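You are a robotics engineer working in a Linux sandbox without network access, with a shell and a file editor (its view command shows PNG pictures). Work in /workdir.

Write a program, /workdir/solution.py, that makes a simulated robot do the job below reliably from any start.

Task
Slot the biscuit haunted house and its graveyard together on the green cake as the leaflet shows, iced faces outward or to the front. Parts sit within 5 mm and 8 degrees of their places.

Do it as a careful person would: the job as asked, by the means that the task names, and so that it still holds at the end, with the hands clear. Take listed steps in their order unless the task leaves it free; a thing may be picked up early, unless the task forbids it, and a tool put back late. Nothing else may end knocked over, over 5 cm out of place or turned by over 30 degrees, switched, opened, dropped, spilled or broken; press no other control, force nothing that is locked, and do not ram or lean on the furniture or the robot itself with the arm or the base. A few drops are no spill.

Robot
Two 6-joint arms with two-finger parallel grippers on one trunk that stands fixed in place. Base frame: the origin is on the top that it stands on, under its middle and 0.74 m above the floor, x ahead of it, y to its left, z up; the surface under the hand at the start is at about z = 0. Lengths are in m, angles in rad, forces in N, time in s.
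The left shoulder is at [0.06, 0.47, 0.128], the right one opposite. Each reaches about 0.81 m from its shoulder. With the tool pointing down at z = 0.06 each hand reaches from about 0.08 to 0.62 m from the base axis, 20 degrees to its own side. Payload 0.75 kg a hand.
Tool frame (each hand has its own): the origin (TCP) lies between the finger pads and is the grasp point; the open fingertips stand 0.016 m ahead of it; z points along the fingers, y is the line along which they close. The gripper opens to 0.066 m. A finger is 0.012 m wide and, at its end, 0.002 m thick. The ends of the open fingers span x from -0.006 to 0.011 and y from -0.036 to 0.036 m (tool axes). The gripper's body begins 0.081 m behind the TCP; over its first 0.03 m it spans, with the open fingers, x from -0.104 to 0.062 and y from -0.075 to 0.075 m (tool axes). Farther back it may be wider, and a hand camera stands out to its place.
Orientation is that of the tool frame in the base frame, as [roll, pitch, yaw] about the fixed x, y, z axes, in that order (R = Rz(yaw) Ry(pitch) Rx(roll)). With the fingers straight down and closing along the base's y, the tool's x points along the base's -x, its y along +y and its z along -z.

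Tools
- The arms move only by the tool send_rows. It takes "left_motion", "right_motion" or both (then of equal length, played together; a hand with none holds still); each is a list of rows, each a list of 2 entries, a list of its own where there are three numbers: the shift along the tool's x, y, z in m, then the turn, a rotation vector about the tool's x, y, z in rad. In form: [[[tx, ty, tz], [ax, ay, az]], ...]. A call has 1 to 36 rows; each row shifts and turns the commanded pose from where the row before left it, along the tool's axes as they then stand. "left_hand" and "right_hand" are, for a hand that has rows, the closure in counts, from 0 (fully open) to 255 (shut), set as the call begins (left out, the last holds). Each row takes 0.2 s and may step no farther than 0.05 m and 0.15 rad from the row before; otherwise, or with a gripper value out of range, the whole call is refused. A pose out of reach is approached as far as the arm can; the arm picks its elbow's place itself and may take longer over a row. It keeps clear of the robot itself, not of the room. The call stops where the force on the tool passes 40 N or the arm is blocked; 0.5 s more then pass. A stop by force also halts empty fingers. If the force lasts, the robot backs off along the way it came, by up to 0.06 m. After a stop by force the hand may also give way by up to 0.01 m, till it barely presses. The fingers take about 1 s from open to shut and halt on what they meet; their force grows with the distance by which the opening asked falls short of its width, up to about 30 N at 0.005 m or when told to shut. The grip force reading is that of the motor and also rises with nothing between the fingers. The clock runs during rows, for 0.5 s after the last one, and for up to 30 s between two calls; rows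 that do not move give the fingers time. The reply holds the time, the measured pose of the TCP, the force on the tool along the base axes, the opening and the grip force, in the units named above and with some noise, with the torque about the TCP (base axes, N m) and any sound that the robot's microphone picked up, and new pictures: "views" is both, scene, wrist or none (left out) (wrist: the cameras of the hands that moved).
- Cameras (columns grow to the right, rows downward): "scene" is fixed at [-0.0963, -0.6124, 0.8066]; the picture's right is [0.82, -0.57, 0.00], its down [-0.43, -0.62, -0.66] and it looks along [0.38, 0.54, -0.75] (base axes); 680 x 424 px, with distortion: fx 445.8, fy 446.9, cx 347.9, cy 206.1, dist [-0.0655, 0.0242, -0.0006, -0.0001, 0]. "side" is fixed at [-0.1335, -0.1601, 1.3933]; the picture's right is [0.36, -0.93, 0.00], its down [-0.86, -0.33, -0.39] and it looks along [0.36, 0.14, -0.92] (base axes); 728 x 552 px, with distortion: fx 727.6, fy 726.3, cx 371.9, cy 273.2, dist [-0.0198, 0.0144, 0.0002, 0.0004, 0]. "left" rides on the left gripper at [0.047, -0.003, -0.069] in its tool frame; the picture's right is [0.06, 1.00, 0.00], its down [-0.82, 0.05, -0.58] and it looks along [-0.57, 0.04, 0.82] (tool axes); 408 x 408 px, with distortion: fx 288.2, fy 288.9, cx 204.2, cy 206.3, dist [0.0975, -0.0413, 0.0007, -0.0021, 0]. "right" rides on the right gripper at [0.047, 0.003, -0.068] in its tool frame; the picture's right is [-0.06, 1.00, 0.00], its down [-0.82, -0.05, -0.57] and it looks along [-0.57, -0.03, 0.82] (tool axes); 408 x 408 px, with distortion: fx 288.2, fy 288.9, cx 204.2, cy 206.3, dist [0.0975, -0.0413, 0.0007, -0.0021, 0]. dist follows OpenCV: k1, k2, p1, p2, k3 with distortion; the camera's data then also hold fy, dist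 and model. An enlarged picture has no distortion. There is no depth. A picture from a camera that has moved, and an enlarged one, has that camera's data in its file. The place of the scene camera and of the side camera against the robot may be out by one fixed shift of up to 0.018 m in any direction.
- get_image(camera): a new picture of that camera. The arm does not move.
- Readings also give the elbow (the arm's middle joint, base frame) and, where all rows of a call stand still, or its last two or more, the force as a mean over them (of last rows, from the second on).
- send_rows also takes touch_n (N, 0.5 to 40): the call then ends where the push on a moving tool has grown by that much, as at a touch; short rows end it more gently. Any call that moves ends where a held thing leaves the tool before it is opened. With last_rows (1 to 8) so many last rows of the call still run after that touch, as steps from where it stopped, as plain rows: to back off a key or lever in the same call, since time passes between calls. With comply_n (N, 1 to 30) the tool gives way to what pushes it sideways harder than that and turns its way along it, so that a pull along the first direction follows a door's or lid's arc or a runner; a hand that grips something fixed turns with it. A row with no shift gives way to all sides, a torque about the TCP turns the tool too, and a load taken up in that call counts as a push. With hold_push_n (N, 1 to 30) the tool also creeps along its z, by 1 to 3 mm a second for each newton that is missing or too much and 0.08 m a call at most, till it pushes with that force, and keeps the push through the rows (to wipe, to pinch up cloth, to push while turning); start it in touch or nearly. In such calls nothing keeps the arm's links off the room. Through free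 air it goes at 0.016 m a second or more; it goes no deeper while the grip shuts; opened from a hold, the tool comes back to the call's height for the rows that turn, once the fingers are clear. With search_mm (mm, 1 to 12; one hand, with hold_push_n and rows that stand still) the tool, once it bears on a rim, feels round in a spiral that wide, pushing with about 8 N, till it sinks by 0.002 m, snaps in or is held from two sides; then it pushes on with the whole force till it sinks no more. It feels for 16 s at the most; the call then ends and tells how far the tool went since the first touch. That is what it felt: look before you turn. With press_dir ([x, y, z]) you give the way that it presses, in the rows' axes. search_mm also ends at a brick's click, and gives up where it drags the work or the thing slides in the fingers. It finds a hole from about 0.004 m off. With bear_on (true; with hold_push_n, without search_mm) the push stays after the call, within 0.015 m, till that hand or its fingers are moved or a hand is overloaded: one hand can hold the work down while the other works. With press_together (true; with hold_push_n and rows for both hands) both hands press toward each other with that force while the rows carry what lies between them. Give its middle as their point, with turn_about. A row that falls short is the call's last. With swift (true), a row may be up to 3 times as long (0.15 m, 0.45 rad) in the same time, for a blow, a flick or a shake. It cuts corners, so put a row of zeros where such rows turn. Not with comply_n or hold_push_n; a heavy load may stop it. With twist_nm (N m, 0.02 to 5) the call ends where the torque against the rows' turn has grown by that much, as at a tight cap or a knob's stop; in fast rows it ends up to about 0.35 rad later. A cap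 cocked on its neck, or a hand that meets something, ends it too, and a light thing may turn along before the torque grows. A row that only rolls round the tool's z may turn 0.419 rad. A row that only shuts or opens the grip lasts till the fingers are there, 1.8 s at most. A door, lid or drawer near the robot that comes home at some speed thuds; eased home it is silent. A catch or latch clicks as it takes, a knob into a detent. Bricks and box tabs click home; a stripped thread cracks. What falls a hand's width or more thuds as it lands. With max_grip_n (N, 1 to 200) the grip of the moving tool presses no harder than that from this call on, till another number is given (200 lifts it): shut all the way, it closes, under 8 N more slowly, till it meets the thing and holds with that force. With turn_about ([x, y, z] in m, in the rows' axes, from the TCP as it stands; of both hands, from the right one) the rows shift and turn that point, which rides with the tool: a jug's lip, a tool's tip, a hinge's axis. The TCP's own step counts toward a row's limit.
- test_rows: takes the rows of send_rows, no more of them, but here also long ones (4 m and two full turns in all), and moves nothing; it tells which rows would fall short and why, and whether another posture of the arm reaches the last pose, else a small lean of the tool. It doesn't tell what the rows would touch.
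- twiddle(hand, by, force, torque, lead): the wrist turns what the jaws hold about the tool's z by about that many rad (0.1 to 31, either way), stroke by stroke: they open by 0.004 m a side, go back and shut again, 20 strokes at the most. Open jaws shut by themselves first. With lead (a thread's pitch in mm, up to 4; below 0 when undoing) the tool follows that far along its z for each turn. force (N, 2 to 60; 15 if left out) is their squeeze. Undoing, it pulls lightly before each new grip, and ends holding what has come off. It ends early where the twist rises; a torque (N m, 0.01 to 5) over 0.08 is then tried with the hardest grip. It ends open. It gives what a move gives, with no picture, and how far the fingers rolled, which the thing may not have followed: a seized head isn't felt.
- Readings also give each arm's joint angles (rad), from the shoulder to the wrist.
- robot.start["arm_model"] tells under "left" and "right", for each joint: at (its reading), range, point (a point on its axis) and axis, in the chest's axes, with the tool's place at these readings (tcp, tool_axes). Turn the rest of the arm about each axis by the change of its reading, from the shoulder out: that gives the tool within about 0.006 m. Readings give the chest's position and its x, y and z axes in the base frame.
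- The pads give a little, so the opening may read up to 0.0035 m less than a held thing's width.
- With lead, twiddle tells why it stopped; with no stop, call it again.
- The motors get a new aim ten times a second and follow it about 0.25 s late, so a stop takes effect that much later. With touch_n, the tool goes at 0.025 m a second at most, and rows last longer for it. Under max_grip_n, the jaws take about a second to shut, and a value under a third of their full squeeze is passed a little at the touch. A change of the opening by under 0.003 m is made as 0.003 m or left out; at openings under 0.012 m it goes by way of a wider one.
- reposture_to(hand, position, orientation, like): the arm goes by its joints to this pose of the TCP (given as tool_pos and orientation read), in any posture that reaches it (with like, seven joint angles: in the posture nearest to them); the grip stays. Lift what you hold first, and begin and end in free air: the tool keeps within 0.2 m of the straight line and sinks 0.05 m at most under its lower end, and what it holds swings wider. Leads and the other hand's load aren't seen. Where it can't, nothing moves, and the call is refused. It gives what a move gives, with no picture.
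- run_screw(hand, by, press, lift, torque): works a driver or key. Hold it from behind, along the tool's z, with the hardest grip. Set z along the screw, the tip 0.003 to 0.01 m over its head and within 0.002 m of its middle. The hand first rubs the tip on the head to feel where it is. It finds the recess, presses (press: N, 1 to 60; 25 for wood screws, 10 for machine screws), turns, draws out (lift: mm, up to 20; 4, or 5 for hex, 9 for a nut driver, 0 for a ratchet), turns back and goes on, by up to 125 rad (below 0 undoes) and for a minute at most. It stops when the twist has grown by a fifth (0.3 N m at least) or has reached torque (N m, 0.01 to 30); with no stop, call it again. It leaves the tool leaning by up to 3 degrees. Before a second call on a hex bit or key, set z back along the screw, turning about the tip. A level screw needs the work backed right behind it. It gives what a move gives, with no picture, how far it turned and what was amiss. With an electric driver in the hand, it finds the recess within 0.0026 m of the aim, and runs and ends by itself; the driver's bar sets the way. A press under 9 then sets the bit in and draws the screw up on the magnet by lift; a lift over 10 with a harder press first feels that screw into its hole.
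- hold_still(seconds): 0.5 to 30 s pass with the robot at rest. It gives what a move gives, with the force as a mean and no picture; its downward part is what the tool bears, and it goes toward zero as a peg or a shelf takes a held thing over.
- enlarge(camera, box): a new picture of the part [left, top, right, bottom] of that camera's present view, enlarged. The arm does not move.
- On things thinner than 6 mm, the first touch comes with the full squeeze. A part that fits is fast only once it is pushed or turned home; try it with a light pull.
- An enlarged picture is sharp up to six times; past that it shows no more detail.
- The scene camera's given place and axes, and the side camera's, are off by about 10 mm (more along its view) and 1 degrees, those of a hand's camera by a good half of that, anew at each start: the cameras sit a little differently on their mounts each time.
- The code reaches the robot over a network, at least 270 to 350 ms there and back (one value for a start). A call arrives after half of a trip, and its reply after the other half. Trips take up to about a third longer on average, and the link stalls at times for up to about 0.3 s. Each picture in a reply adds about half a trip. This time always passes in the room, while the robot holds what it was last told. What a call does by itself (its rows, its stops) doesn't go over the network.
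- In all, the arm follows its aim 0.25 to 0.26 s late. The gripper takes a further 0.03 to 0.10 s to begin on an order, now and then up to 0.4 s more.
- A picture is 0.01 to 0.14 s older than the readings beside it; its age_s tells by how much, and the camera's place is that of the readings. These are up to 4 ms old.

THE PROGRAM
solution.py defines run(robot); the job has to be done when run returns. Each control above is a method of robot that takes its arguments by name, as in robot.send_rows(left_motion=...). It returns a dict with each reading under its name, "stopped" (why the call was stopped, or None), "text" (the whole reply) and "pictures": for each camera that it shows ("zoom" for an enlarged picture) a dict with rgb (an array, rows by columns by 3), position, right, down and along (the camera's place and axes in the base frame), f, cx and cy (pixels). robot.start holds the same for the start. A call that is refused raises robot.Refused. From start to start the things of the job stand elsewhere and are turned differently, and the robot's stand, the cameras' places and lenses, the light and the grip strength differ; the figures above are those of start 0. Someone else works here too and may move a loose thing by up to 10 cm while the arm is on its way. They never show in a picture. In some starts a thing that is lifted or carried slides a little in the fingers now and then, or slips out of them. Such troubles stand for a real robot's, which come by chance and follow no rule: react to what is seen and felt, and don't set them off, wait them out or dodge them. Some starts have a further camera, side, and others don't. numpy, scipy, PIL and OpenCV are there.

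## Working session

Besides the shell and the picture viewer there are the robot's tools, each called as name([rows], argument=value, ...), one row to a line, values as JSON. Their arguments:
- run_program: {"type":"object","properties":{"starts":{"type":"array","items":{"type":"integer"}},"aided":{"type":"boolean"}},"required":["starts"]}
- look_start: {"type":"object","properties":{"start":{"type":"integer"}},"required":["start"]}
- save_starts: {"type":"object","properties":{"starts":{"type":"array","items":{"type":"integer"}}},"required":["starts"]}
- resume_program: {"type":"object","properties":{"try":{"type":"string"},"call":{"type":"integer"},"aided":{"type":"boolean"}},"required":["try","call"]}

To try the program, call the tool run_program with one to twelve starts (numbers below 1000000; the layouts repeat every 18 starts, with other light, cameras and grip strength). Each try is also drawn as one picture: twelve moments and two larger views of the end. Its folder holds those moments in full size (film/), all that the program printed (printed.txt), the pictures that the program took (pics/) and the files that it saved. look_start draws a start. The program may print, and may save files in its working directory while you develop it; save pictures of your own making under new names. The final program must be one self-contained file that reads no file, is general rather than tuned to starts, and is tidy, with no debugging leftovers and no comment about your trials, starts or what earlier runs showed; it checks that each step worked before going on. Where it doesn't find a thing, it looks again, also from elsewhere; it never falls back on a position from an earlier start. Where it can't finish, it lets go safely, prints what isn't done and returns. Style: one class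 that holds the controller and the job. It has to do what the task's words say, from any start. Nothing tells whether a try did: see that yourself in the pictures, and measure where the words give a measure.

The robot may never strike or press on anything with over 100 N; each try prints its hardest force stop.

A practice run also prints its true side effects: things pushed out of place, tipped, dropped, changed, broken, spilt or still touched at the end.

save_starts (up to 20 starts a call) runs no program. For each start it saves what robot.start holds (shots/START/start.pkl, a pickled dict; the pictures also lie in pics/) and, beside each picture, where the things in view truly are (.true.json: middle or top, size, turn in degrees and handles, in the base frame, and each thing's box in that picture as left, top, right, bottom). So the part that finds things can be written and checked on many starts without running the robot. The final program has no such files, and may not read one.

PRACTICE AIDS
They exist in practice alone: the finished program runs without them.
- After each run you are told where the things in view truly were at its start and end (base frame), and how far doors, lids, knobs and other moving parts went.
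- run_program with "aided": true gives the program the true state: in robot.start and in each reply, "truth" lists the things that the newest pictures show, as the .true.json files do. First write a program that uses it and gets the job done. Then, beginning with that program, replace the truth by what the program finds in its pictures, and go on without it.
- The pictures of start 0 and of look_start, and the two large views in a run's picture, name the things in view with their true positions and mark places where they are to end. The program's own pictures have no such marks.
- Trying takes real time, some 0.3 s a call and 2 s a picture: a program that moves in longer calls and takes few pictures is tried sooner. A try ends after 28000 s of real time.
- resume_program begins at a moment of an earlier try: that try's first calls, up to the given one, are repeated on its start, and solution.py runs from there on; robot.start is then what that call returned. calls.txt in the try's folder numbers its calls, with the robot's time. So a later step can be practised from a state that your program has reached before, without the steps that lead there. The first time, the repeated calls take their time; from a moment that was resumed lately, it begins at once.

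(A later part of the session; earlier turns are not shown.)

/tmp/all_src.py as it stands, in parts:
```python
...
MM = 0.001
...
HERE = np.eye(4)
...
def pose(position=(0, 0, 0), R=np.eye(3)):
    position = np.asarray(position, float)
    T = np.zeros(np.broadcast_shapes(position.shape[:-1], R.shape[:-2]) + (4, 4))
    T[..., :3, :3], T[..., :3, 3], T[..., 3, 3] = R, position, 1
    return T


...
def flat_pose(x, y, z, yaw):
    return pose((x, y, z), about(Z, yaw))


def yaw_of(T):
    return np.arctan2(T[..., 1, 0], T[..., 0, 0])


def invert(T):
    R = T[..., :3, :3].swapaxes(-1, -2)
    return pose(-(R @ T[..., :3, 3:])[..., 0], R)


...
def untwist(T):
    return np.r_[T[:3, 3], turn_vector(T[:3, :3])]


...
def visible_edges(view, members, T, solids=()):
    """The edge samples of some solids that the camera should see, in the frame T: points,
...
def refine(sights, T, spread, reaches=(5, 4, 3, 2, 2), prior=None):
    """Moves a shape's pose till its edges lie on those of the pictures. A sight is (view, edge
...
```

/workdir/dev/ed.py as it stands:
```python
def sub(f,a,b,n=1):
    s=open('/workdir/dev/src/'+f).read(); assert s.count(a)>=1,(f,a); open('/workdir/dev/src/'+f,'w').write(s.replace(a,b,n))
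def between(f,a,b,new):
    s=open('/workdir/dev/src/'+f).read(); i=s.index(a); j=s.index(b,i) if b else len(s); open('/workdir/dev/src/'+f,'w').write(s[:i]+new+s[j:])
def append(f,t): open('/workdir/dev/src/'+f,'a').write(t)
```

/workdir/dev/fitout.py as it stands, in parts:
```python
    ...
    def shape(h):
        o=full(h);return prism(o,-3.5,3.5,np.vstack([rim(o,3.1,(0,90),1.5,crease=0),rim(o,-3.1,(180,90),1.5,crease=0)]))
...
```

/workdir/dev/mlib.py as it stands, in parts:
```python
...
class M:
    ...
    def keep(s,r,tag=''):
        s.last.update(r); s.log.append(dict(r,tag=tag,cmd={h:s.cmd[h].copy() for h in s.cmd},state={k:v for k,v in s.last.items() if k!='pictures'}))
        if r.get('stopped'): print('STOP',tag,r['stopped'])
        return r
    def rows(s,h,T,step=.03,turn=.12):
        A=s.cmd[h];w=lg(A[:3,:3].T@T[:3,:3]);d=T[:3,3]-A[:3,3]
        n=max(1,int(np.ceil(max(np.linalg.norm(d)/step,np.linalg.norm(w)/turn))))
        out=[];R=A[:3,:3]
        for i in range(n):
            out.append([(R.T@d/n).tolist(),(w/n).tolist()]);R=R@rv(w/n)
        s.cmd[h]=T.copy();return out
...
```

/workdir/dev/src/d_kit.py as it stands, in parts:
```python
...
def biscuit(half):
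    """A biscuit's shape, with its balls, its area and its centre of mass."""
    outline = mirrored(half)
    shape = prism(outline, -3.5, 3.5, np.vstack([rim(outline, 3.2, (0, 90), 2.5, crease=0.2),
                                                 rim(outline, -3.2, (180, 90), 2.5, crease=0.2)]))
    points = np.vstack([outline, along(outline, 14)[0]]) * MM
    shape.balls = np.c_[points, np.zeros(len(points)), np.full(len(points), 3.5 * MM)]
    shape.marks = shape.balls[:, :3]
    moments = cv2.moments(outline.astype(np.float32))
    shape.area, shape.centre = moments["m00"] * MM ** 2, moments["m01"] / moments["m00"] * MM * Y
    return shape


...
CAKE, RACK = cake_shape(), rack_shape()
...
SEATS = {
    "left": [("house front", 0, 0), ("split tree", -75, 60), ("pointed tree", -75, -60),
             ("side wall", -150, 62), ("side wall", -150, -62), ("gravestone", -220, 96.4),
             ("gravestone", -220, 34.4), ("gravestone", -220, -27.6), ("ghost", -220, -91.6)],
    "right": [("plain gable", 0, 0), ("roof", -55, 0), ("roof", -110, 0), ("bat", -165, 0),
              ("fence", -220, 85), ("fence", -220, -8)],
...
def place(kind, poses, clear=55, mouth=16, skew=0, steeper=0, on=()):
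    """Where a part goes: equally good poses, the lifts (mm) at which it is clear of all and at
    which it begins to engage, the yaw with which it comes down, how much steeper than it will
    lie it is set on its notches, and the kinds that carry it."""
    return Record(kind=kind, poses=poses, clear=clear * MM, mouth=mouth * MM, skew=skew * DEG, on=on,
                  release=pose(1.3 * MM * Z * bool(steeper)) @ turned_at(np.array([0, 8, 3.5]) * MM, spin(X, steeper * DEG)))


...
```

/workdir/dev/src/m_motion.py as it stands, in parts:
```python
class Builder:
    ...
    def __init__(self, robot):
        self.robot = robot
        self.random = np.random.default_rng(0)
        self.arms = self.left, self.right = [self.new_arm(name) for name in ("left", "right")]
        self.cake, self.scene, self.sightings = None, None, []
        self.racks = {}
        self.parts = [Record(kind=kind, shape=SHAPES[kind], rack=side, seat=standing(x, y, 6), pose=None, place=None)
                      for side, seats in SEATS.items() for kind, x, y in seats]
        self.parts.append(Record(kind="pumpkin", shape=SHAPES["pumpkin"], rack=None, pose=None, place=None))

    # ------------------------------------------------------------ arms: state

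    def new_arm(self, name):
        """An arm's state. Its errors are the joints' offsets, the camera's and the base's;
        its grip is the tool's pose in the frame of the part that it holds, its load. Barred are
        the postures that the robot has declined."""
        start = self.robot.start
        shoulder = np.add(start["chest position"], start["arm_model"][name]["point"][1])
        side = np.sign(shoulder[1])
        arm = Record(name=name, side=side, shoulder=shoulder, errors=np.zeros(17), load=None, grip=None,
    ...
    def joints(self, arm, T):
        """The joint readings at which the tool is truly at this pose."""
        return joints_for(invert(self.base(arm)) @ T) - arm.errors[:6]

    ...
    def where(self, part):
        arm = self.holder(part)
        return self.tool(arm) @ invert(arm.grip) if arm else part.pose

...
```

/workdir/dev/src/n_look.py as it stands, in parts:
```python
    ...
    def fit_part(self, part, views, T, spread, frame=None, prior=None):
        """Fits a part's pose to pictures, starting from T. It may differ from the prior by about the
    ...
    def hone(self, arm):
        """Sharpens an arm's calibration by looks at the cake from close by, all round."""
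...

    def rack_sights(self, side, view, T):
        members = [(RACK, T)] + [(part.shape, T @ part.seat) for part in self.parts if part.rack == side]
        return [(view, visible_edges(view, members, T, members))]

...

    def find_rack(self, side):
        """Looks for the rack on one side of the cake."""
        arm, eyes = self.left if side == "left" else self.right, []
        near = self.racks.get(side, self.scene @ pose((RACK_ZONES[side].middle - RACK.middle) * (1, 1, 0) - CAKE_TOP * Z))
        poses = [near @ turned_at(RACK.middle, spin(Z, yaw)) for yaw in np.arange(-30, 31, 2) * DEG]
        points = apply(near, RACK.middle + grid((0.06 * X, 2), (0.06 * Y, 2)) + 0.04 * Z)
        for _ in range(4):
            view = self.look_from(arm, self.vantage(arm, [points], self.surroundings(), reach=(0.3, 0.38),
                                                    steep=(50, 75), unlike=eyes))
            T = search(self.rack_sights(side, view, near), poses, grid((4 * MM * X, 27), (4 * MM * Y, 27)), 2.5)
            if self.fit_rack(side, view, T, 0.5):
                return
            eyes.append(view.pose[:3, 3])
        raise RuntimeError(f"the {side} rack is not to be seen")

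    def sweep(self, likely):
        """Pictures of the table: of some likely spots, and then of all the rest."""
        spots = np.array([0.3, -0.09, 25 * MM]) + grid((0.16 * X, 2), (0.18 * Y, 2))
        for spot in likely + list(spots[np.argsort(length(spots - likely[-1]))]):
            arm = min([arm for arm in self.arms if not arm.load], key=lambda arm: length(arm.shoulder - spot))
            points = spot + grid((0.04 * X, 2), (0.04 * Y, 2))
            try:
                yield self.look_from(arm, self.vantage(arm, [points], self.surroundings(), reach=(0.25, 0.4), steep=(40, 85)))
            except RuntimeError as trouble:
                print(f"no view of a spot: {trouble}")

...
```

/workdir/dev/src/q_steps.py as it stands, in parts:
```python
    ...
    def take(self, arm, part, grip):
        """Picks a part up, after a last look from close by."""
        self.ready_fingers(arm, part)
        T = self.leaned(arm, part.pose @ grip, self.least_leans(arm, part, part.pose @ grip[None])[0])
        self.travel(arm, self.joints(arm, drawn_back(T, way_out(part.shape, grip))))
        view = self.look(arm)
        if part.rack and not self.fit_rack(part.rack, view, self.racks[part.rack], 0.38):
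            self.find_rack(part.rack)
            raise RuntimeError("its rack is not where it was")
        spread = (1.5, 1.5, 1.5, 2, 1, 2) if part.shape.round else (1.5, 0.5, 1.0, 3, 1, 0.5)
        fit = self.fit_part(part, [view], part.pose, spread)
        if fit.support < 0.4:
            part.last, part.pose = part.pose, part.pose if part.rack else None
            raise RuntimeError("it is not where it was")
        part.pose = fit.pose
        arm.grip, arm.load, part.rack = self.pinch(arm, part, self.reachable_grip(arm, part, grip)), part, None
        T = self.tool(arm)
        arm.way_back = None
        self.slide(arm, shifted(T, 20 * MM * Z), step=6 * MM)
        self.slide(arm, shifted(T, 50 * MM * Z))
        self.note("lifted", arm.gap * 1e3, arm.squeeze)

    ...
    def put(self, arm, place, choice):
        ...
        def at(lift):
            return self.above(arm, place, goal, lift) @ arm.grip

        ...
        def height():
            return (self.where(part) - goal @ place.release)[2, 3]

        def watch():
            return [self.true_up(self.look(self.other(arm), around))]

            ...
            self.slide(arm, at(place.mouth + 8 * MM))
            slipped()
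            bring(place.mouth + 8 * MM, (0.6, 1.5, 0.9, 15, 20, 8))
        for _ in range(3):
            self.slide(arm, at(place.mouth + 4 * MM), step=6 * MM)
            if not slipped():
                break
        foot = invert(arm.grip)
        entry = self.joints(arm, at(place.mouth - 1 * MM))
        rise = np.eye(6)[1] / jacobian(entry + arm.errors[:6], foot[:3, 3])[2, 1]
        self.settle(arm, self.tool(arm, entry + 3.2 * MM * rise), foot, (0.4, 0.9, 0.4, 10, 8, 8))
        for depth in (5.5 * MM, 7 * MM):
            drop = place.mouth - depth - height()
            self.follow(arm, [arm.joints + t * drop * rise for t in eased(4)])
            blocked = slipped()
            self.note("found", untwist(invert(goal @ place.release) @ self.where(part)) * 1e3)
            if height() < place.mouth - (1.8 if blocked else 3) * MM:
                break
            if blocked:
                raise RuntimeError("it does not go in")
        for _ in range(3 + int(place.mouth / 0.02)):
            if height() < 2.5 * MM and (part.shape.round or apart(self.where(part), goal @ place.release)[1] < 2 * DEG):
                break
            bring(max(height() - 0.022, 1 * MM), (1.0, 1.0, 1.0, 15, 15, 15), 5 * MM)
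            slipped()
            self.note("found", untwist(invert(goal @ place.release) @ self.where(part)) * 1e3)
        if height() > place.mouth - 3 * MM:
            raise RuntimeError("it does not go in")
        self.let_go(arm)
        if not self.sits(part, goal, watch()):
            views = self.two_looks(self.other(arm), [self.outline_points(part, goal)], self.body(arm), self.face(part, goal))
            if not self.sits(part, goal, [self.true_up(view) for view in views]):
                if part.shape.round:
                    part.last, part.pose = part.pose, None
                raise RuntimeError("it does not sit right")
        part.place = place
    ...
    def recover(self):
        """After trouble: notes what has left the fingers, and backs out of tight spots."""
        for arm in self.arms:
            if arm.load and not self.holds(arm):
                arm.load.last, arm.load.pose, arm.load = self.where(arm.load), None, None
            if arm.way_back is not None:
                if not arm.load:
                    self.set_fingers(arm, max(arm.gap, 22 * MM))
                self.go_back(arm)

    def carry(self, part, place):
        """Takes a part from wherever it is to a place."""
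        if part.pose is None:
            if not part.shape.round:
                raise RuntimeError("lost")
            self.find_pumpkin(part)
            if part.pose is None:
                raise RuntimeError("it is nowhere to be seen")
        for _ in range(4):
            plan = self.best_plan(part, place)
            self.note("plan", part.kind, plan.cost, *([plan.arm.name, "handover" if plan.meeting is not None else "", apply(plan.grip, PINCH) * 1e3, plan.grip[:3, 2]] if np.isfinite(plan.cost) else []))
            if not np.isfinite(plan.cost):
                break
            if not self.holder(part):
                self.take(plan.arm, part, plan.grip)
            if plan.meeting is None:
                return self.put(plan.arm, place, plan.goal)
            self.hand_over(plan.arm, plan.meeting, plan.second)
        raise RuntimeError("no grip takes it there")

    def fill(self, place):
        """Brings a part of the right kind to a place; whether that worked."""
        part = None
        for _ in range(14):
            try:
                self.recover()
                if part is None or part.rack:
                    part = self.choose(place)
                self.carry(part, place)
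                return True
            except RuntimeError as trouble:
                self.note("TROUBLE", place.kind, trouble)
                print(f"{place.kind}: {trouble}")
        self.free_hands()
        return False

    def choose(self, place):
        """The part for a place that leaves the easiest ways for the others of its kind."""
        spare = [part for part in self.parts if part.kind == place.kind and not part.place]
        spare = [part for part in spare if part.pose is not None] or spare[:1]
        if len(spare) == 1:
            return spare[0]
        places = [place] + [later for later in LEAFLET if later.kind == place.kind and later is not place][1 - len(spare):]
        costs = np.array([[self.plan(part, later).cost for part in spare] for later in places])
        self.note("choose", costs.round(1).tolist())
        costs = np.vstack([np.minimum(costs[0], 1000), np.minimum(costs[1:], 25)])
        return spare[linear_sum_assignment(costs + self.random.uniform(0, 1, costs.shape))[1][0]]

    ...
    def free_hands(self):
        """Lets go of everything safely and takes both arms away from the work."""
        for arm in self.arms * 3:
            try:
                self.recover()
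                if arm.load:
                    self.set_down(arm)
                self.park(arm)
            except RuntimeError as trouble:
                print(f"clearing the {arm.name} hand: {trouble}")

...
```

View /tmp/a.png

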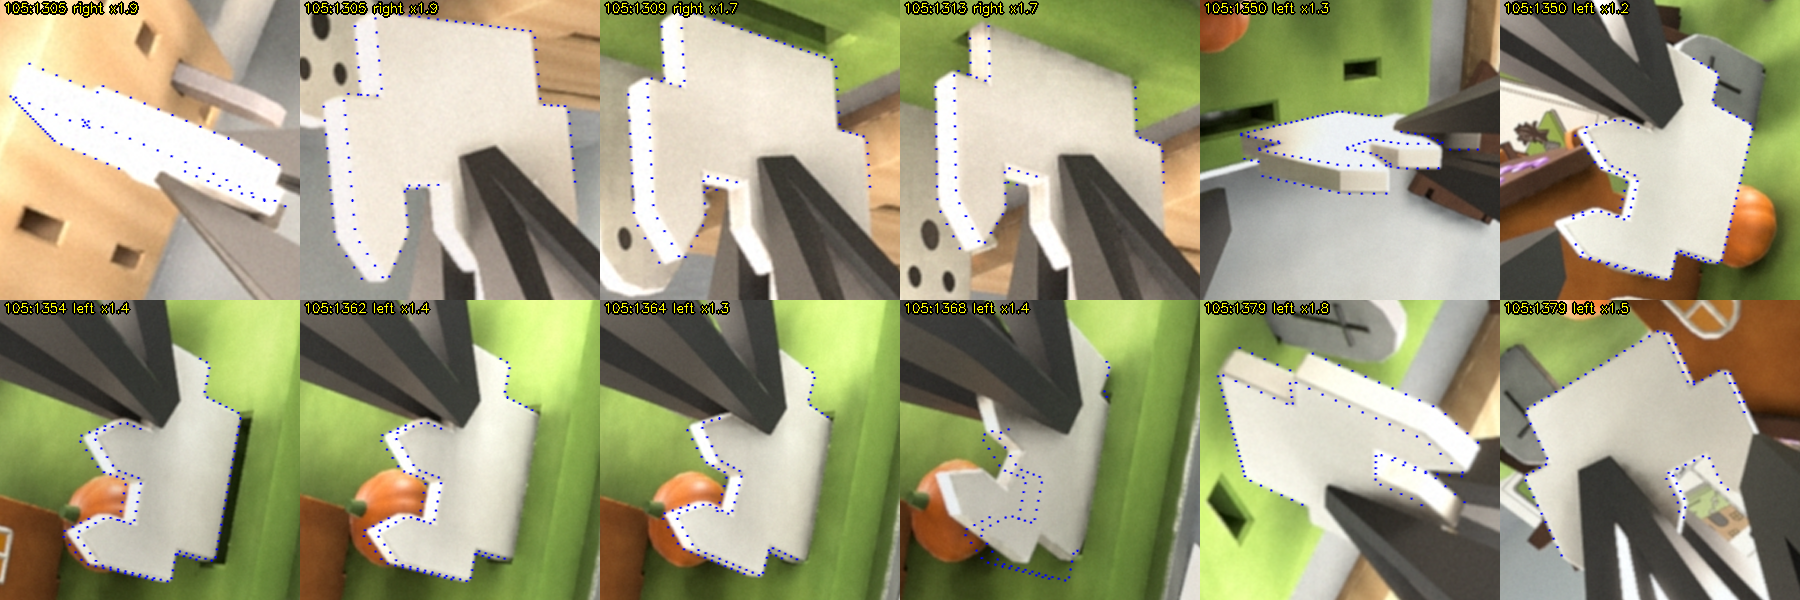

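```bash
cd /workdir/dev; ls ../runs | grep -c .; ls ../runs | sed 's/_start.*//' | uniq -c | tail -22 | awk '{printf "%s:%s ",$2,$1}'; echo; cat > t37.py <<'E'
import glob,re,numpy as np
n=0
for f in sorted(glob.glob('/workdir/runs/0[45]*/log.txt')):
    if int(f.split('/')[-2][:3])<44: continue
    seq=[];kind=''
    for l in open(f):
        w=l.replace('[',' ').replace(']',' ').split()
        if len(w)<3: continue
        if w[1]=='=====': kind=' '.join(w[2:])
        if w[1]=='found': seq.append(np.array(w[2:8],float))
        if w[1] in('PLACED','TROUBLE') and seq:
            n+=1;s=np.array(seq)
            if (abs(s[:,5]).max()>35 and kind!='pumpkin') or w[1]=='TROUBLE': print(f.split('/')[-2][1:].replace('_start',':'),w[0],kind,' '.join('%.1f/%.0f/%.0f'%(r[0],r[1],r[5]/17.45) for r in s),'ok' if w[1]=='PLACED' else ' '.join(w[-4:]))
            seq=[]
print(n)
E
python t37.py | cut -c1-150 | grep -v "55:115.*pointed"
```

```text
120
036:3 037:6 038:3 039:6 040:2 041:6 042:6 043:1 044:1 045:6 046:1 047:1 048:1 049:12 050:6 051:1 052:1 053:1 054:3 055:6 056:3 057:4 
45:54 703 gravestone 0.0/13/0 0.1/9/-1 -1.5/1/-3 -0.8/2/-1 ok
45:54 876 pumpkin 0.4/10/3 seen in the fingers
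45:57 555 gravestone -0.5/15/-0 does not go in
45:57 577 gravestone 0.9/15/-0 does not go in
45:57 611 gravestone -0.4/13/-1 0.2/4/0 0.1/3/1 -1.0/1/-2 ok
45:59 675 gravestone 0.9/15/0 does not go in
45:59 851 pumpkin -0.2/13/0 1.1/9/0 seen in the fingers
45:59 873 pumpkin 0.2/14/-0 0.7/8/-0 seen in the fingers
45:59 1017 fence -0.4/12/3 -0.7/0/-1 ok
45:59 1040 fence 0.9/14/2 does not go in
45:63 803 fence 0.2/11/4 -1.1/2/-2 ok
45:66 740 pumpkin -0.5/12/0 seen in the fingers
45:66 930 fence 0.6/12/4 seen in the fingers
45:66 950 fence 0.3/11/4 -0.4/1/-0 ok
45:70 629 gravestone -1.1/13/-1 -1.3/9/-0 -1.9/1/-2 -1.4/1/-2 -0.8/1/-2 ok
45:70 786 fence -0.1/15/-0 -0.5/13/-3 0.2/2/-2 ok
50:91 1013 fence 0.8/13/1 0.5/12/4 0.1/0/-0 ok
50:92 958 fence -1.0/13/-3 -0.5/0/-0 ok
50:94 653 gravestone 1.0/15/2 does not go in
50:96 1158 fence 0.5/12/-2 0.8/1/1 ok
50:97 1010 gravestone -0.8/14/1 0.1/10/3 -1.4/1/-3 -2.2/1/-2 ok
50:98 291 side wall -0.2/16/-0 does not go in
50:98 747 gravestone 0.6/14/1 0.1/13/2 -0.1/3/0 -1.2/0/-1 ok
50:98 1013 fence -0.1/15/-0 -0.6/12/-3 -0.3/3/0 0.2/2/-0 ok
55:105 1057 gravestone -1.0/13/-1 -1.1/7/-1 -1.9/0/-3 -1.4/2/-0 ok
55:105 1323 fence -1.2/12/-2 -0.9/1/-2 -0.5/-0/-1 ok
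55:105 1368 fence -0.6/14/-0 -1.4/12/-6 seen in the fingers
55:108 1058 gravestone -0.8/11/-0 -1.5/3/-2 -1.9/1/-1 ok
55:108 1122 gravestone -0.8/9/-1 -0.2/2/2 -1.0/1/-2 ok
55:110 1148 gravestone -0.2/10/3 -0.7/1/-1 ok
55:111 1217 fence -0.2/11/3 -0.1/1/-0 ok
55:115 426 side wall -0.9/14/-0 -1.6/13/-2 -0.0/5/-0 -0.4/2/-0 ok
55:115 2003 gravestone 0.5/20/-2 does not go in
55:115 2027 gravestone -1.3/21/-5 does not go in
55:115 2161 gravestone -0.5/14/-1 -2.9/2/2 -0.4/3/0 -1.0/3/-1 ok
55:115 2418 gravestone -0.3/16/-0 -1.0/17/0 does not go in
55:115 2453 gravestone 0.2/16/-0 -1.2/15/-1 does not go in
55:115 2480 gravestone 0.5/16/-0 -0.4/19/-1 does not go in
55:115 2533 gravestone 0.2/18/-1 does not go in
55:115 2565 gravestone -0.6/17/-1 -1.2/15/-2 does not go in
55:115 2696 pumpkin -0.5/12/-1 -0.1/3/-1 seen in the fingers
55:115 2935 fence 0.2/14/-0 does not go in
55:115 2970 fence 0.2/13/2 0.7/3/3 0.7/1/0 ok
55:115 3056 fence 0.9/14/5 seen in the fingers
55:115 3202 fence 1.5/15/4 does not go in
55:115 3243 fence 0.5/18/3 does not go in
55:115 3275 fence 1.6/17/4 does not go in
310
```

```bash
cd /workdir/dev; cat > /tmp/e3.py <<'E'
from ed import *
sub('d_kit.py','''    shape.marks = shape.balls[:, :3]
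    moments''','''    shape.marks, shape.foot = shape.balls[:, :3], outline[outline[:, 1] == 0, 0].max() * MM
    moments''')
sub('q_steps.py','''        entry = self.joints(arm, at(place.mouth - 1 * MM))
''','''        entry = self.joints(arm, at(place.mouth - 1.5 * MM))
''')
sub('q_steps.py','entry + 3.2 * MM * rise','entry + 3.7 * MM * rise')
sub('q_steps.py','''            if height() < place.mouth - (1.8 if blocked else 3) * MM:
                break
            if blocked:
                raise RuntimeError("it does not go in")
''','''            if blocked or engaged():
                break
        if not engaged():
            raise RuntimeError("it does not go in")
''')
sub('q_steps.py','''        def watch():
''','''        def engaged():
            return height() + abs(self.where(part)[2, 0]) * part.shape.foot < place.mouth - 2.7 * MM

        def watch():
''')
sub('q_steps.py','''        if height() > place.mouth - 3 * MM:
''','''        if not engaged():
''')
between('q_steps.py','    def fill(self, place):','    def choose(','''    def fill(self, place):
        """Brings a part of the right kind to a place, trying again after trouble."""
        part = None
        for _ in range(10):
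            try:
                self.recover()
                if part is None or part.rack:
                    part = self.choose(place)
                if part.pose is None and not part.shape.round:
                    break
                return self.carry(part, place)
            except RuntimeError as trouble:
                self.note("TROUBLE", place.kind, trouble)
                self.tell(f"{place.kind}: {trouble}")
        self.free_hands()

''')
sub('q_steps.py','''            if not part.shape.round:
                raise RuntimeError("lost")
''','')
sub('q_steps.py','print(f"clearing the {arm.name} hand: {trouble}")','self.tell(f"clearing the {arm.name} hand: {trouble}")')
sub('n_look.py','print(f"no view of a spot: {trouble}")','self.tell(f"searching: {trouble}")')
sub('m_motion.py','''        self.racks = {}
''','''        self.racks, self.told = {}, set()
''')
sub('m_motion.py','''    # ------------------------------------------------------------ arms: state
''','''    def tell(self, news):
        if news not in self.told:
            self.told.add(news)
            print(news)

    # ------------------------------------------------------------ arms: state
''')
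sub('q_steps.py','''        for arm in self.arms:
            self.hone(arm)
''','''        for arm in self.arms:
            self.hone(arm)
        for side in SEATS:
            self.find_rack(side)
''')
between('n_look.py','    def rack_sights(','    def find_rack(','''    def rack_sights(self, side, view, T, frame=HERE):
        members = [(RACK, T)] + [(part.shape, T @ part.seat) for part in self.parts if part.rack == side]
        return [(view, visible_edges(view, members, T @ frame, members))]

    def fit_rack(self, side, view, T, least, near=None):
        """Fits a rack with its parts to a picture, starting from T; whether it was there. A picture
        from near one of the parts shows them edge on, and so tells little along the rows."""
        frame = pose(near.seat[:3, 3] if near else RACK.middle)
        spread, prior = np.array([4, 0.5 if near else 4, 0.5, 1, 1, 10 if near else 20]) * MM, T @ frame
        for reaches in ((7, 5, 4, 3), (3, 2, 2)):
            fit = refine(self.rack_sights(side, view, T, frame), T @ frame, spread, reaches, prior)
            T = fit.pose @ invert(frame)
            T = flat_pose(*T[:2, 3], 0, yaw_of(T))
        self.note("rack", side, round(fit.support, 2), fit.count, untwist(invert(prior) @ T @ frame) * 1e3)
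        self.keep("rack", [view], side, prior @ invert(frame), T, [(RACK, T)] + [(p.shape, T @ p.seat) for p in self.parts if p.rack == side])
        if fit.support < least:
            return False
        self.racks[side] = T
        for part in self.parts:
            if part.rack == side:
                part.pose = T @ part.seat
        return True

''')
between('q_steps.py','        if part.rack and not self.fit_rack(','        part.pose = fit.pose\n        arm.grip, arm.load','''        there = not part.rack or self.fit_rack(part.rack, view, self.racks[part.rack], 0.38, part)
        spread = (1.5, 1.5, 1.5, 2, 1, 2) if part.shape.round else (0.7, 0.5, 1.0, 3, 1, 0.5)
        fit = self.fit_part(part, [view], part.pose, spread)
        if fit.support < 0.4 or not there:
            if part.rack:
                self.find_rack(part.rack)
            else:
                part.last, part.pose = part.pose, None
            raise RuntimeError("it is not where it was")
''')
E
PYTHONPATH=. python /tmp/e3.py; sed -n '/def take/,/def hand_over/p' src/q_steps.py; ./build.sh x5.py; cat t13.py; python t13.py | tail -5; grep -n "def mirrored" -A6 src/*.py; grep -n "middle" src/b_shapes.py
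```

```text
    def take(self, arm, part, grip):
        """Picks a part up, after a last look from close by."""
        self.ready_fingers(arm, part)
        T = self.leaned(arm, part.pose @ grip, self.least_leans(arm, part, part.pose @ grip[None])[0])
        self.travel(arm, self.joints(arm, drawn_back(T, way_out(part.shape, grip))))
        view = self.look(arm)
        there = not part.rack or self.fit_rack(part.rack, view, self.racks[part.rack], 0.38, part)
        spread = (1.5, 1.5, 1.5, 2, 1, 2) if part.shape.round else (0.7, 0.5, 1.0, 3, 1, 0.5)
        fit = self.fit_part(part, [view], part.pose, spread)
        if fit.support < 0.4 or not there:
            if part.rack:
                self.find_rack(part.rack)
            else:
                part.last, part.pose = part.pose, None
            raise RuntimeError("it is not where it was")
        part.pose = fit.pose
        arm.grip, arm.load, part.rack = self.pinch(arm, part, self.reachable_grip(arm, part, grip)), part, None
        T = self.tool(arm)
        arm.way_back = None
        self.slide(arm, shifted(T, 20 * MM * Z), step=6 * MM)
        self.slide(arm, shifted(T, 50 * MM * Z))
        self.note("lifted", arm.gap * 1e3, arm.squeeze)

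    def hand_over(self, giver, meeting, grip):
2015 /workdir/solution.py
from sim import *
for s in (1,2,8):
    b=world(s); racks=b.racks; b.racks={}
    for arm in b.arms:
        T=pose((0.35, arm.side*0.36, .26), about(Y,165*DEG)); q=b.joints(arm,T)
        print(b.route(arm,q,14*MM,True) is not None); arm.joints=q
    for arm in b.arms:
        tried=[]
        for k in range(8): tried.append(b.cake_view(arm,tried))
        print(s,arm.name,len(tried),[b.route(arm,q,14*MM,True) is not None for q in tried])
2 right 8 [True, True, True, True, True, True, True, True]
True
True
8 left 8 [True, True, True, True, True, True, True, True]
8 right 8 [True, True, True, True, True, True, True, True]
src/b_shapes.py:21:def mirrored(half):
src/b_shapes.py-22-    """The whole outline from its right half, which runs upward."""
src/b_shapes.py-23-    half = np.array(half, float)
src/b_shapes.py-24-    return np.vstack([half, half[half[:, 0] != 0][::-1] * (-1, 1)])
src/b_shapes.py-25-
src/b_shapes.py-26-
src/b_shapes.py-27-def along(outline, spacing):
58:    return Record(outline=outline * MM, box=box, middle=box.mean(axis=0), edges=edges, round=False,
99:        middle, half = apply(T, shape.middle), abs(T[:3, :3]) @ (shape.box[1] - shape.middle) + reach
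100:        if np.any(middle - half > high) or np.any(middle + half < low):
102:        near = np.flatnonzero(abs(flat[:, 0] - middle[0]) < half[0])
104:            near = near[abs(flat[near, k] - middle[k]) < half[k]]
```

run_program(starts=[126,128,129,123,133,124])

```text
start 126: the program ran to its end; ended at 2236 s after 1041 calls; force stops 0; side effects: none; picture: runs/058_start126/film.png
truly, at the start (base frame, m): gingerbread house front middle [0.432, 0.345, 0.078], turned -91.0 degrees; gingerbread side wall middle [0.283, 0.41, 0.047], turned -91.0 degrees; gingerbread side wall middle [0.281, 0.286, 0.047], turned -91.0 degrees; split tree biscuit middle [0.358, 0.406, 0.057], turned -91.0 degrees; pointed tree biscuit middle [0.356, 0.286, 0.055], turned -91.0 degrees; ghost biscuit middle [0.21, 0.257, 0.041], turned -91.0 degrees; gravestone biscuit middle [0.214, 0.445, 0.035], turned -91.0 degrees; gravestone biscuit middle [0.213, 0.383, 0.035], turned -91.0 degrees; gravestone biscuit middle [0.212, 0.321, 0.035], turned -91.0 degrees; plain gingerbread gable middle [0.45, -0.32, 0.078], turned -90.0 degrees; bat biscuit middle [0.285, -0.32, 0.041], turned -90.0 degrees; roof biscuit middle [0.34, -0.32, 0.053], turned -90.0 degrees; roof biscuit middle [0.395, -0.32, 0.053], turned -90.0 degrees; sugar pumpkin middle [0.304, -0.503, 0.023], turned -19.0 degrees; fence biscuit middle [0.23, -0.235, 0.032], turned -90.0 degrees; fence biscuit middle [0.23, -0.328, 0.032], turned -90.0 degrees
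truly, at the end (base frame, m): gingerbread house front middle [0.33, 0.045, 0.078], turned -90.0 degrees; gingerbread side wall middle [0.38, 0.093, 0.047], turned -180.0 degrees; gingerbread side wall middle [0.38, -0.003, 0.047], turned 0.0 degrees; split tree biscuit middle [0.392, -0.1, 0.057], turned -90.0 degrees; pointed tree biscuit middle [0.392, -0.099, 0.071], turned -180.0 degrees; ghost biscuit middle [0.288, 0.1, 0.041], turned -89.0 degrees; gravestone biscuit middle [0.258, -0.095, 0.035], turned -90.0 degrees; gravestone biscuit middle [0.31, -0.122, 0.035], turned -90.0 degrees; gravestone biscuit middle [0.31, -0.062, 0.035], turned -91.0 degrees; plain gingerbread gable middle [0.43, 0.045, 0.078], turned -90.0 degrees; bat biscuit middle [0.38, 0.046, 0.161], turned -180.0 degrees; roof biscuit middle [0.38, 0.085, 0.116], turned 180.0 degrees; roof biscuit middle [0.38, 0.006, 0.116], turned 0.0 degrees; sugar pumpkin middle [0.286, -0.004, 0.029], turned 41.0 degrees; fence biscuit middle [0.246, 0.108, 0.032], turned -90.0 degrees; fence biscuit middle [0.246, -0.018, 0.032], turned -90.0 degrees
fence: it does not go in
The house and its graveyard are built.
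calls 1041 pics 174 robot s 1563 all s 1660 cpu 94

start 128: the program ran to its end; ended at 2409 s after 1064 calls; force stops 0; side effects: none; picture: runs/058_start128/film.png
truly, at the start (base frame, m): gingerbread house front middle [0.415, 0.509, 0.078], turned -95.0 degrees; gingerbread side wall middle [0.271, 0.585, 0.047], turned -95.0 degrees; gingerbread side wall middle [0.26, 0.461, 0.047], turned -95.0 degrees; split tree biscuit middle [0.346, 0.576, 0.057], turned -95.0 degrees; pointed tree biscuit middle [0.335, 0.457, 0.055], turned -95.0 degrees; ghost biscuit middle [0.188, 0.438, 0.041], turned -95.0 degrees; gravestone biscuit middle [0.205, 0.625, 0.035], turned -95.0 degrees; gravestone biscuit middle [0.199, 0.563, 0.035], turned -95.0 degrees; gravestone biscuit middle [0.194, 0.501, 0.035], turned -95.0 degrees; plain gingerbread gable middle [0.341, -0.196, 0.078], turned -87.0 degrees; bat biscuit middle [0.176, -0.204, 0.041], turned -87.0 degrees; roof biscuit middle [0.231, -0.201, 0.053], turned -87.0 degrees; roof biscuit middle [0.286, -0.199, 0.053], turned -87.0 degrees; sugar pumpkin middle [0.552, -0.148, 0.023], turned 56.0 degrees; fence biscuit middle [0.118, -0.121, 0.032], turned -87.0 degrees; fence biscuit middle [0.122, -0.214, 0.032], turned -87.0 degrees
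truly, at the end (base frame, m): gingerbread house front middle [0.28, 0.195, 0.078], turned -90.0 degrees; gingerbread side wall middle [0.33, 0.147, 0.047], turned 0.0 degrees; gingerbread side wall middle [0.33, 0.243, 0.047], turned -180.0 degrees; split tree biscuit middle [0.342, 0.05, 0.057], turned -90.0 degrees; pointed tree biscuit middle [0.342, 0.05, 0.071], turned 0.0 degrees; ghost biscuit middle [0.238, 0.25, 0.041], turned -90.0 degrees; gravestone biscuit middle [0.208, 0.055, 0.035], turned -90.0 degrees; gravestone biscuit middle [0.26, 0.088, 0.035], turned -90.0 degrees; gravestone biscuit middle [0.26, 0.028, 0.035], turned -90.0 degrees; plain gingerbread gable middle [0.38, 0.195, 0.078], turned -90.0 degrees; bat biscuit middle [0.33, 0.194, 0.161], turned 0.0 degrees; roof biscuit middle [0.33, 0.234, 0.116], turned -180.0 degrees; roof biscuit middle [0.33, 0.155, 0.116], turned 0.0 degrees; sugar pumpkin middle [0.236, 0.145, 0.029], turned -2.0 degrees; fence biscuit middle [0.196, 0.257, 0.032], turned -90.0 degrees; fence biscuit middle [0.196, 0.132, 0.032], turned -90.0 degrees
side wall: it does not go in
fence: it does not go in
The house and its graveyard are built.
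calls 1064 pics 184 robot s 1651 all s 1768 cpu 112

start 129: the program ran to its end; ended at 3120 s after 1491 calls; force stops 0; side effects: hh grave1 broken; picture: runs/058_start129/film.png
truly, at the start (base frame, m): gingerbread house front middle [0.394, 0.354, 0.078], turned -104.0 degrees; gingerbread side wall middle [0.264, 0.452, 0.047], turned -104.0 degrees; gingerbread side wall middle [0.233, 0.331, 0.047], turned -104.0 degrees; split tree biscuit middle [0.336, 0.431, 0.057], turned -104.0 degrees; pointed tree biscuit middle [0.307, 0.315, 0.055], turned -104.0 degrees; ghost biscuit middle [0.158, 0.32, 0.041], turned -104.0 degrees; gravestone biscuit middle [0.205, 0.502, 0.035], turned -104.0 degrees; gravestone biscuit middle [0.189, 0.442, 0.035], turned -104.0 degrees; gravestone biscuit middle [0.174, 0.382, 0.035], turned -104.0 degrees; plain gingerbread gable middle [0.472, -0.3, 0.078], turned -87.0 degrees; bat biscuit middle [0.307, -0.308, 0.041], turned -87.0 degrees; roof biscuit middle [0.362, -0.305, 0.053], turned -87.0 degrees; roof biscuit middle [0.417, -0.303, 0.053], turned -87.0 degrees; sugar pumpkin middle [0.015, -0.194, 0.023], turned -13.0 degrees; fence biscuit middle [0.248, -0.226, 0.032], turned -87.0 degrees; fence biscuit middle [0.253, -0.319, 0.032], turned -87.0 degrees
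truly, at the end (base frame, m): gingerbread house front middle [0.33, 0.095, 0.078], turned -90.0 degrees; gingerbread side wall middle [0.38, 0.047, 0.047], turned 0.0 degrees; gingerbread side wall middle [0.38, 0.143, 0.047], turned 180.0 degrees; split tree biscuit middle [0.392, -0.05, 0.057], turned -90.0 degrees; pointed tree biscuit middle [0.392, -0.05, 0.071], turned 0.0 degrees; ghost biscuit middle [0.288, 0.15, 0.041], turned -90.0 degrees; gravestone biscuit middle [0.258, -0.045, 0.035], turned -90.0 degrees; gravestone biscuit middle [0.311, -0.072, 0.035], turned -88.0 degrees; gravestone biscuit middle [0.31, -0.012, 0.035], turned -91.0 degrees; plain gingerbread gable middle [0.43, 0.095, 0.078], turned -90.0 degrees; bat biscuit middle [0.38, 0.095, 0.161], turned 0.0 degrees; roof biscuit middle [0.379, 0.134, 0.116], turned 180.0 degrees; roof biscuit middle [0.38, 0.056, 0.116], turned 0.0 degrees; sugar pumpkin middle [0.286, 0.045, 0.029], turned 148.0 degrees; fence biscuit middle [0.246, 0.158, 0.032], turned -90.0 degrees; fence biscuit middle [0.246, 0.032, 0.032], turned -91.0 degrees
roof: the fingers did not close on it
split tree: it does not go in
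gravestone: the fingers did not close on it
fence: it does not go in
The house and its graveyard are built.
calls 1491 pics 194 robot s 2218 all s 2403 cpu 182

start 123: the program ran to its end; ended at 2653 s after 1177 calls; force stops 0; side effects: none; picture: runs/058_start123/film.png
truly, at the start (base frame, m): gingerbread house front middle [0.407, 0.485, 0.078], turned -87.0 degrees; gingerbread side wall middle [0.254, 0.54, 0.047], turned -87.0 degrees; gingerbread side wall middle [0.26, 0.416, 0.047], turned -87.0 degrees; split tree biscuit middle [0.329, 0.541, 0.057], turned -87.0 degrees; pointed tree biscuit middle [0.335, 0.422, 0.055], turned -87.0 degrees; ghost biscuit middle [0.192, 0.382, 0.041], turned -87.0 degrees; gravestone biscuit middle [0.182, 0.57, 0.035], turned -87.0 degrees; gravestone biscuit middle [0.185, 0.508, 0.035], turned -87.0 degrees; gravestone biscuit middle [0.189, 0.446, 0.035], turned -87.0 degrees; plain gingerbread gable middle [0.462, -0.208, 0.078], turned -92.0 degrees; bat biscuit middle [0.298, -0.201, 0.041], turned -92.0 degrees; roof biscuit middle [0.353, -0.204, 0.053], turned -92.0 degrees; roof biscuit middle [0.408, -0.206, 0.053], turned -92.0 degrees; sugar pumpkin middle [0.069, -0.161, 0.023], turned 105.0 degrees; fence biscuit middle [0.246, -0.114, 0.032], turned -92.0 degrees; fence biscuit middle [0.242, -0.207, 0.032], turned -92.0 degrees
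truly, at the end (base frame, m): gingerbread house front middle [0.329, 0.195, 0.078], turned -90.0 degrees; gingerbread side wall middle [0.38, 0.147, 0.047], turned 0.0 degrees; gingerbread side wall middle [0.38, 0.243, 0.047], turned -180.0 degrees; split tree biscuit middle [0.392, 0.05, 0.057], turned -90.0 degrees; pointed tree biscuit middle [0.392, 0.05, 0.071], turned 0.0 degrees; ghost biscuit middle [0.288, 0.25, 0.041], turned -90.0 degrees; gravestone biscuit middle [0.31, 0.028, 0.035], turned -90.0 degrees; gravestone biscuit middle [0.31, 0.088, 0.035], turned -90.0 degrees; gravestone biscuit middle [0.258, 0.055, 0.035], turned -90.0 degrees; plain gingerbread gable middle [0.429, 0.195, 0.078], turned -90.0 degrees; bat biscuit middle [0.38, 0.194, 0.161], turned 0.0 degrees; roof biscuit middle [0.379, 0.156, 0.116], turned 0.0 degrees; roof biscuit middle [0.378, 0.234, 0.116], turned -180.0 degrees; sugar pumpkin middle [0.286, 0.145, 0.029], turned -159.0 degrees; fence biscuit middle [0.246, 0.258, 0.032], turned -89.0 degrees; fence biscuit middle [0.246, 0.132, 0.032], turned -90.0 degrees
gravestone: the left arm cannot reach it
fence: it does not go in
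The house and its graveyard are built.
calls 1177 pics 190 robot s 1891 all s 2061 cpu 164

start 133: the program ran to its end; ended at 3042 s after 1493 calls; force stops 0; side effects: none; picture: runs/058_start133/film.png
truly, at the start (base frame, m): gingerbread house front middle [0.427, 0.371, 0.078], turned -84.0 degrees; gingerbread side wall middle [0.272, 0.417, 0.047], turned -84.0 degrees; gingerbread side wall middle [0.284, 0.294, 0.047], turned -84.0 degrees; split tree biscuit middle [0.346, 0.423, 0.057], turned -84.0 degrees; pointed tree biscuit middle [0.358, 0.303, 0.055], turned -84.0 degrees; ghost biscuit middle [0.217, 0.257, 0.041], turned -84.0 degrees; gravestone biscuit middle [0.198, 0.444, 0.035], turned -84.0 degrees; gravestone biscuit middle [0.205, 0.382, 0.035], turned -84.0 degrees; gravestone biscuit middle [0.211, 0.321, 0.035], turned -84.0 degrees; plain gingerbread gable middle [0.516, -0.356, 0.078], turned -91.0 degrees; bat biscuit middle [0.351, -0.353, 0.041], turned -91.0 degrees; roof biscuit middle [0.406, -0.354, 0.053], turned -91.0 degrees; roof biscuit middle [0.461, -0.355, 0.053], turned -91.0 degrees; sugar pumpkin middle [0.052, -0.099, 0.023], turned 41.0 degrees; fence biscuit middle [0.297, -0.267, 0.032], turned -91.0 degrees; fence biscuit middle [0.295, -0.36, 0.032], turned -91.0 degrees
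truly, at the end (base frame, m): gingerbread house front middle [0.33, 0.045, 0.078], turned -90.0 degrees; gingerbread side wall middle [0.38, 0.093, 0.047], turned -180.0 degrees; gingerbread side wall middle [0.38, -0.003, 0.047], turned 0.0 degrees; split tree biscuit middle [0.392, -0.1, 0.057], turned -90.0 degrees; pointed tree biscuit middle [0.392, -0.099, 0.071], turned -180.0 degrees; ghost biscuit middle [0.288, 0.1, 0.041], turned -90.0 degrees; gravestone biscuit middle [0.31, -0.062, 0.035], turned -90.0 degrees; gravestone biscuit middle [0.31, -0.122, 0.035], turned -91.0 degrees; gravestone biscuit middle [0.258, -0.095, 0.035], turned -90.0 degrees; plain gingerbread gable middle [0.43, 0.045, 0.078], turned -90.0 degrees; bat biscuit middle [0.38, 0.045, 0.161], turned 0.0 degrees; roof biscuit middle [0.38, 0.084, 0.116], turned -180.0 degrees; roof biscuit middle [0.38, 0.006, 0.116], turned 0.0 degrees; sugar pumpkin middle [0.286, -0.005, 0.029], turned 88.0 degrees; fence biscuit middle [0.246, -0.018, 0.032], turned -90.0 degrees; fence biscuit middle [0.246, 0.108, 0.032], turned -89.0 degrees
roof: the left arm has no free way
split tree: the fingers did not close on it
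gravestone: it has shifted in the fingers
gravestone: the fingers did not close on it
fence: the fingers did not close on it
The house and its graveyard are built.
calls 1493 pics 189 robot s 2188 all s 2350 cpu 158

start 124: the program ran to its end; ended at 2263 s after 982 calls; force stops 0; side effects: hh ghost broken; picture: runs/058_start124/film.png
truly, at the start (base frame, m): gingerbread house front middle [0.433, 0.496, 0.078], turned -92.0 degrees; gingerbread side wall middle [0.286, 0.565, 0.047], turned -92.0 degrees; gingerbread side wall middle [0.281, 0.441, 0.047], turned -92.0 degrees; split tree biscuit middle [0.361, 0.56, 0.057], turned -92.0 degrees; pointed tree biscuit middle [0.356, 0.44, 0.055], turned -92.0 degrees; ghost biscuit middle [0.209, 0.414, 0.041], turned -92.0 degrees; gravestone biscuit middle [0.218, 0.602, 0.035], turned -92.0 degrees; gravestone biscuit middle [0.215, 0.54, 0.035], turned -92.0 degrees; gravestone biscuit middle [0.212, 0.478, 0.035], turned -92.0 degrees; plain gingerbread gable middle [0.431, -0.166, 0.078], turned -93.0 degrees; bat biscuit middle [0.266, -0.159, 0.041], turned -93.0 degrees; roof biscuit middle [0.321, -0.161, 0.053], turned -93.0 degrees; roof biscuit middle [0.376, -0.164, 0.053], turned -93.0 degrees; sugar pumpkin middle [0.319, -0.308, 0.012], turned 38.0 degrees; fence biscuit middle [0.215, -0.071, 0.032], turned -93.0 degrees; fence biscuit middle [0.211, -0.164, 0.032], turned -93.0 degrees
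truly, at the end (base frame, m): gingerbread house front middle [0.33, 0.195, 0.078], turned -90.0 degrees; gingerbread side wall middle [0.38, 0.147, 0.047], turned 0.0 degrees; gingerbread side wall middle [0.38, 0.243, 0.047], turned -179.0 degrees; split tree biscuit middle [0.392, 0.05, 0.057], turned -90.0 degrees; pointed tree biscuit middle [0.392, 0.051, 0.071], turned -180.0 degrees; ghost biscuit middle [0.243, 0.413, 0.024], turned -92.0 degrees; gravestone biscuit middle [0.31, 0.088, 0.035], turned -91.0 degrees; gravestone biscuit middle [0.31, 0.028, 0.035], turned -89.0 degrees; gravestone biscuit middle [0.258, 0.055, 0.035], turned -90.0 degrees; plain gingerbread gable middle [0.43, 0.195, 0.078], turned -90.0 degrees; bat biscuit middle [0.38, 0.195, 0.161], turned 0.0 degrees; roof biscuit middle [0.38, 0.156, 0.116], turned 0.0 degrees; roof biscuit middle [0.379, 0.235, 0.116], turned -180.0 degrees; sugar pumpkin middle [0.286, 0.144, 0.029], turned -135.0 degrees; fence biscuit middle [0.246, 0.258, 0.032], turned -90.0 degrees; fence biscuit middle [0.246, 0.132, 0.032], turned -90.0 degrees
side wall: it does not go in
ghost: it has slipped out of the fingers
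Not in place: ghost
calls 982 pics 168 robot s 1535 all s 1676 cpu 132
```

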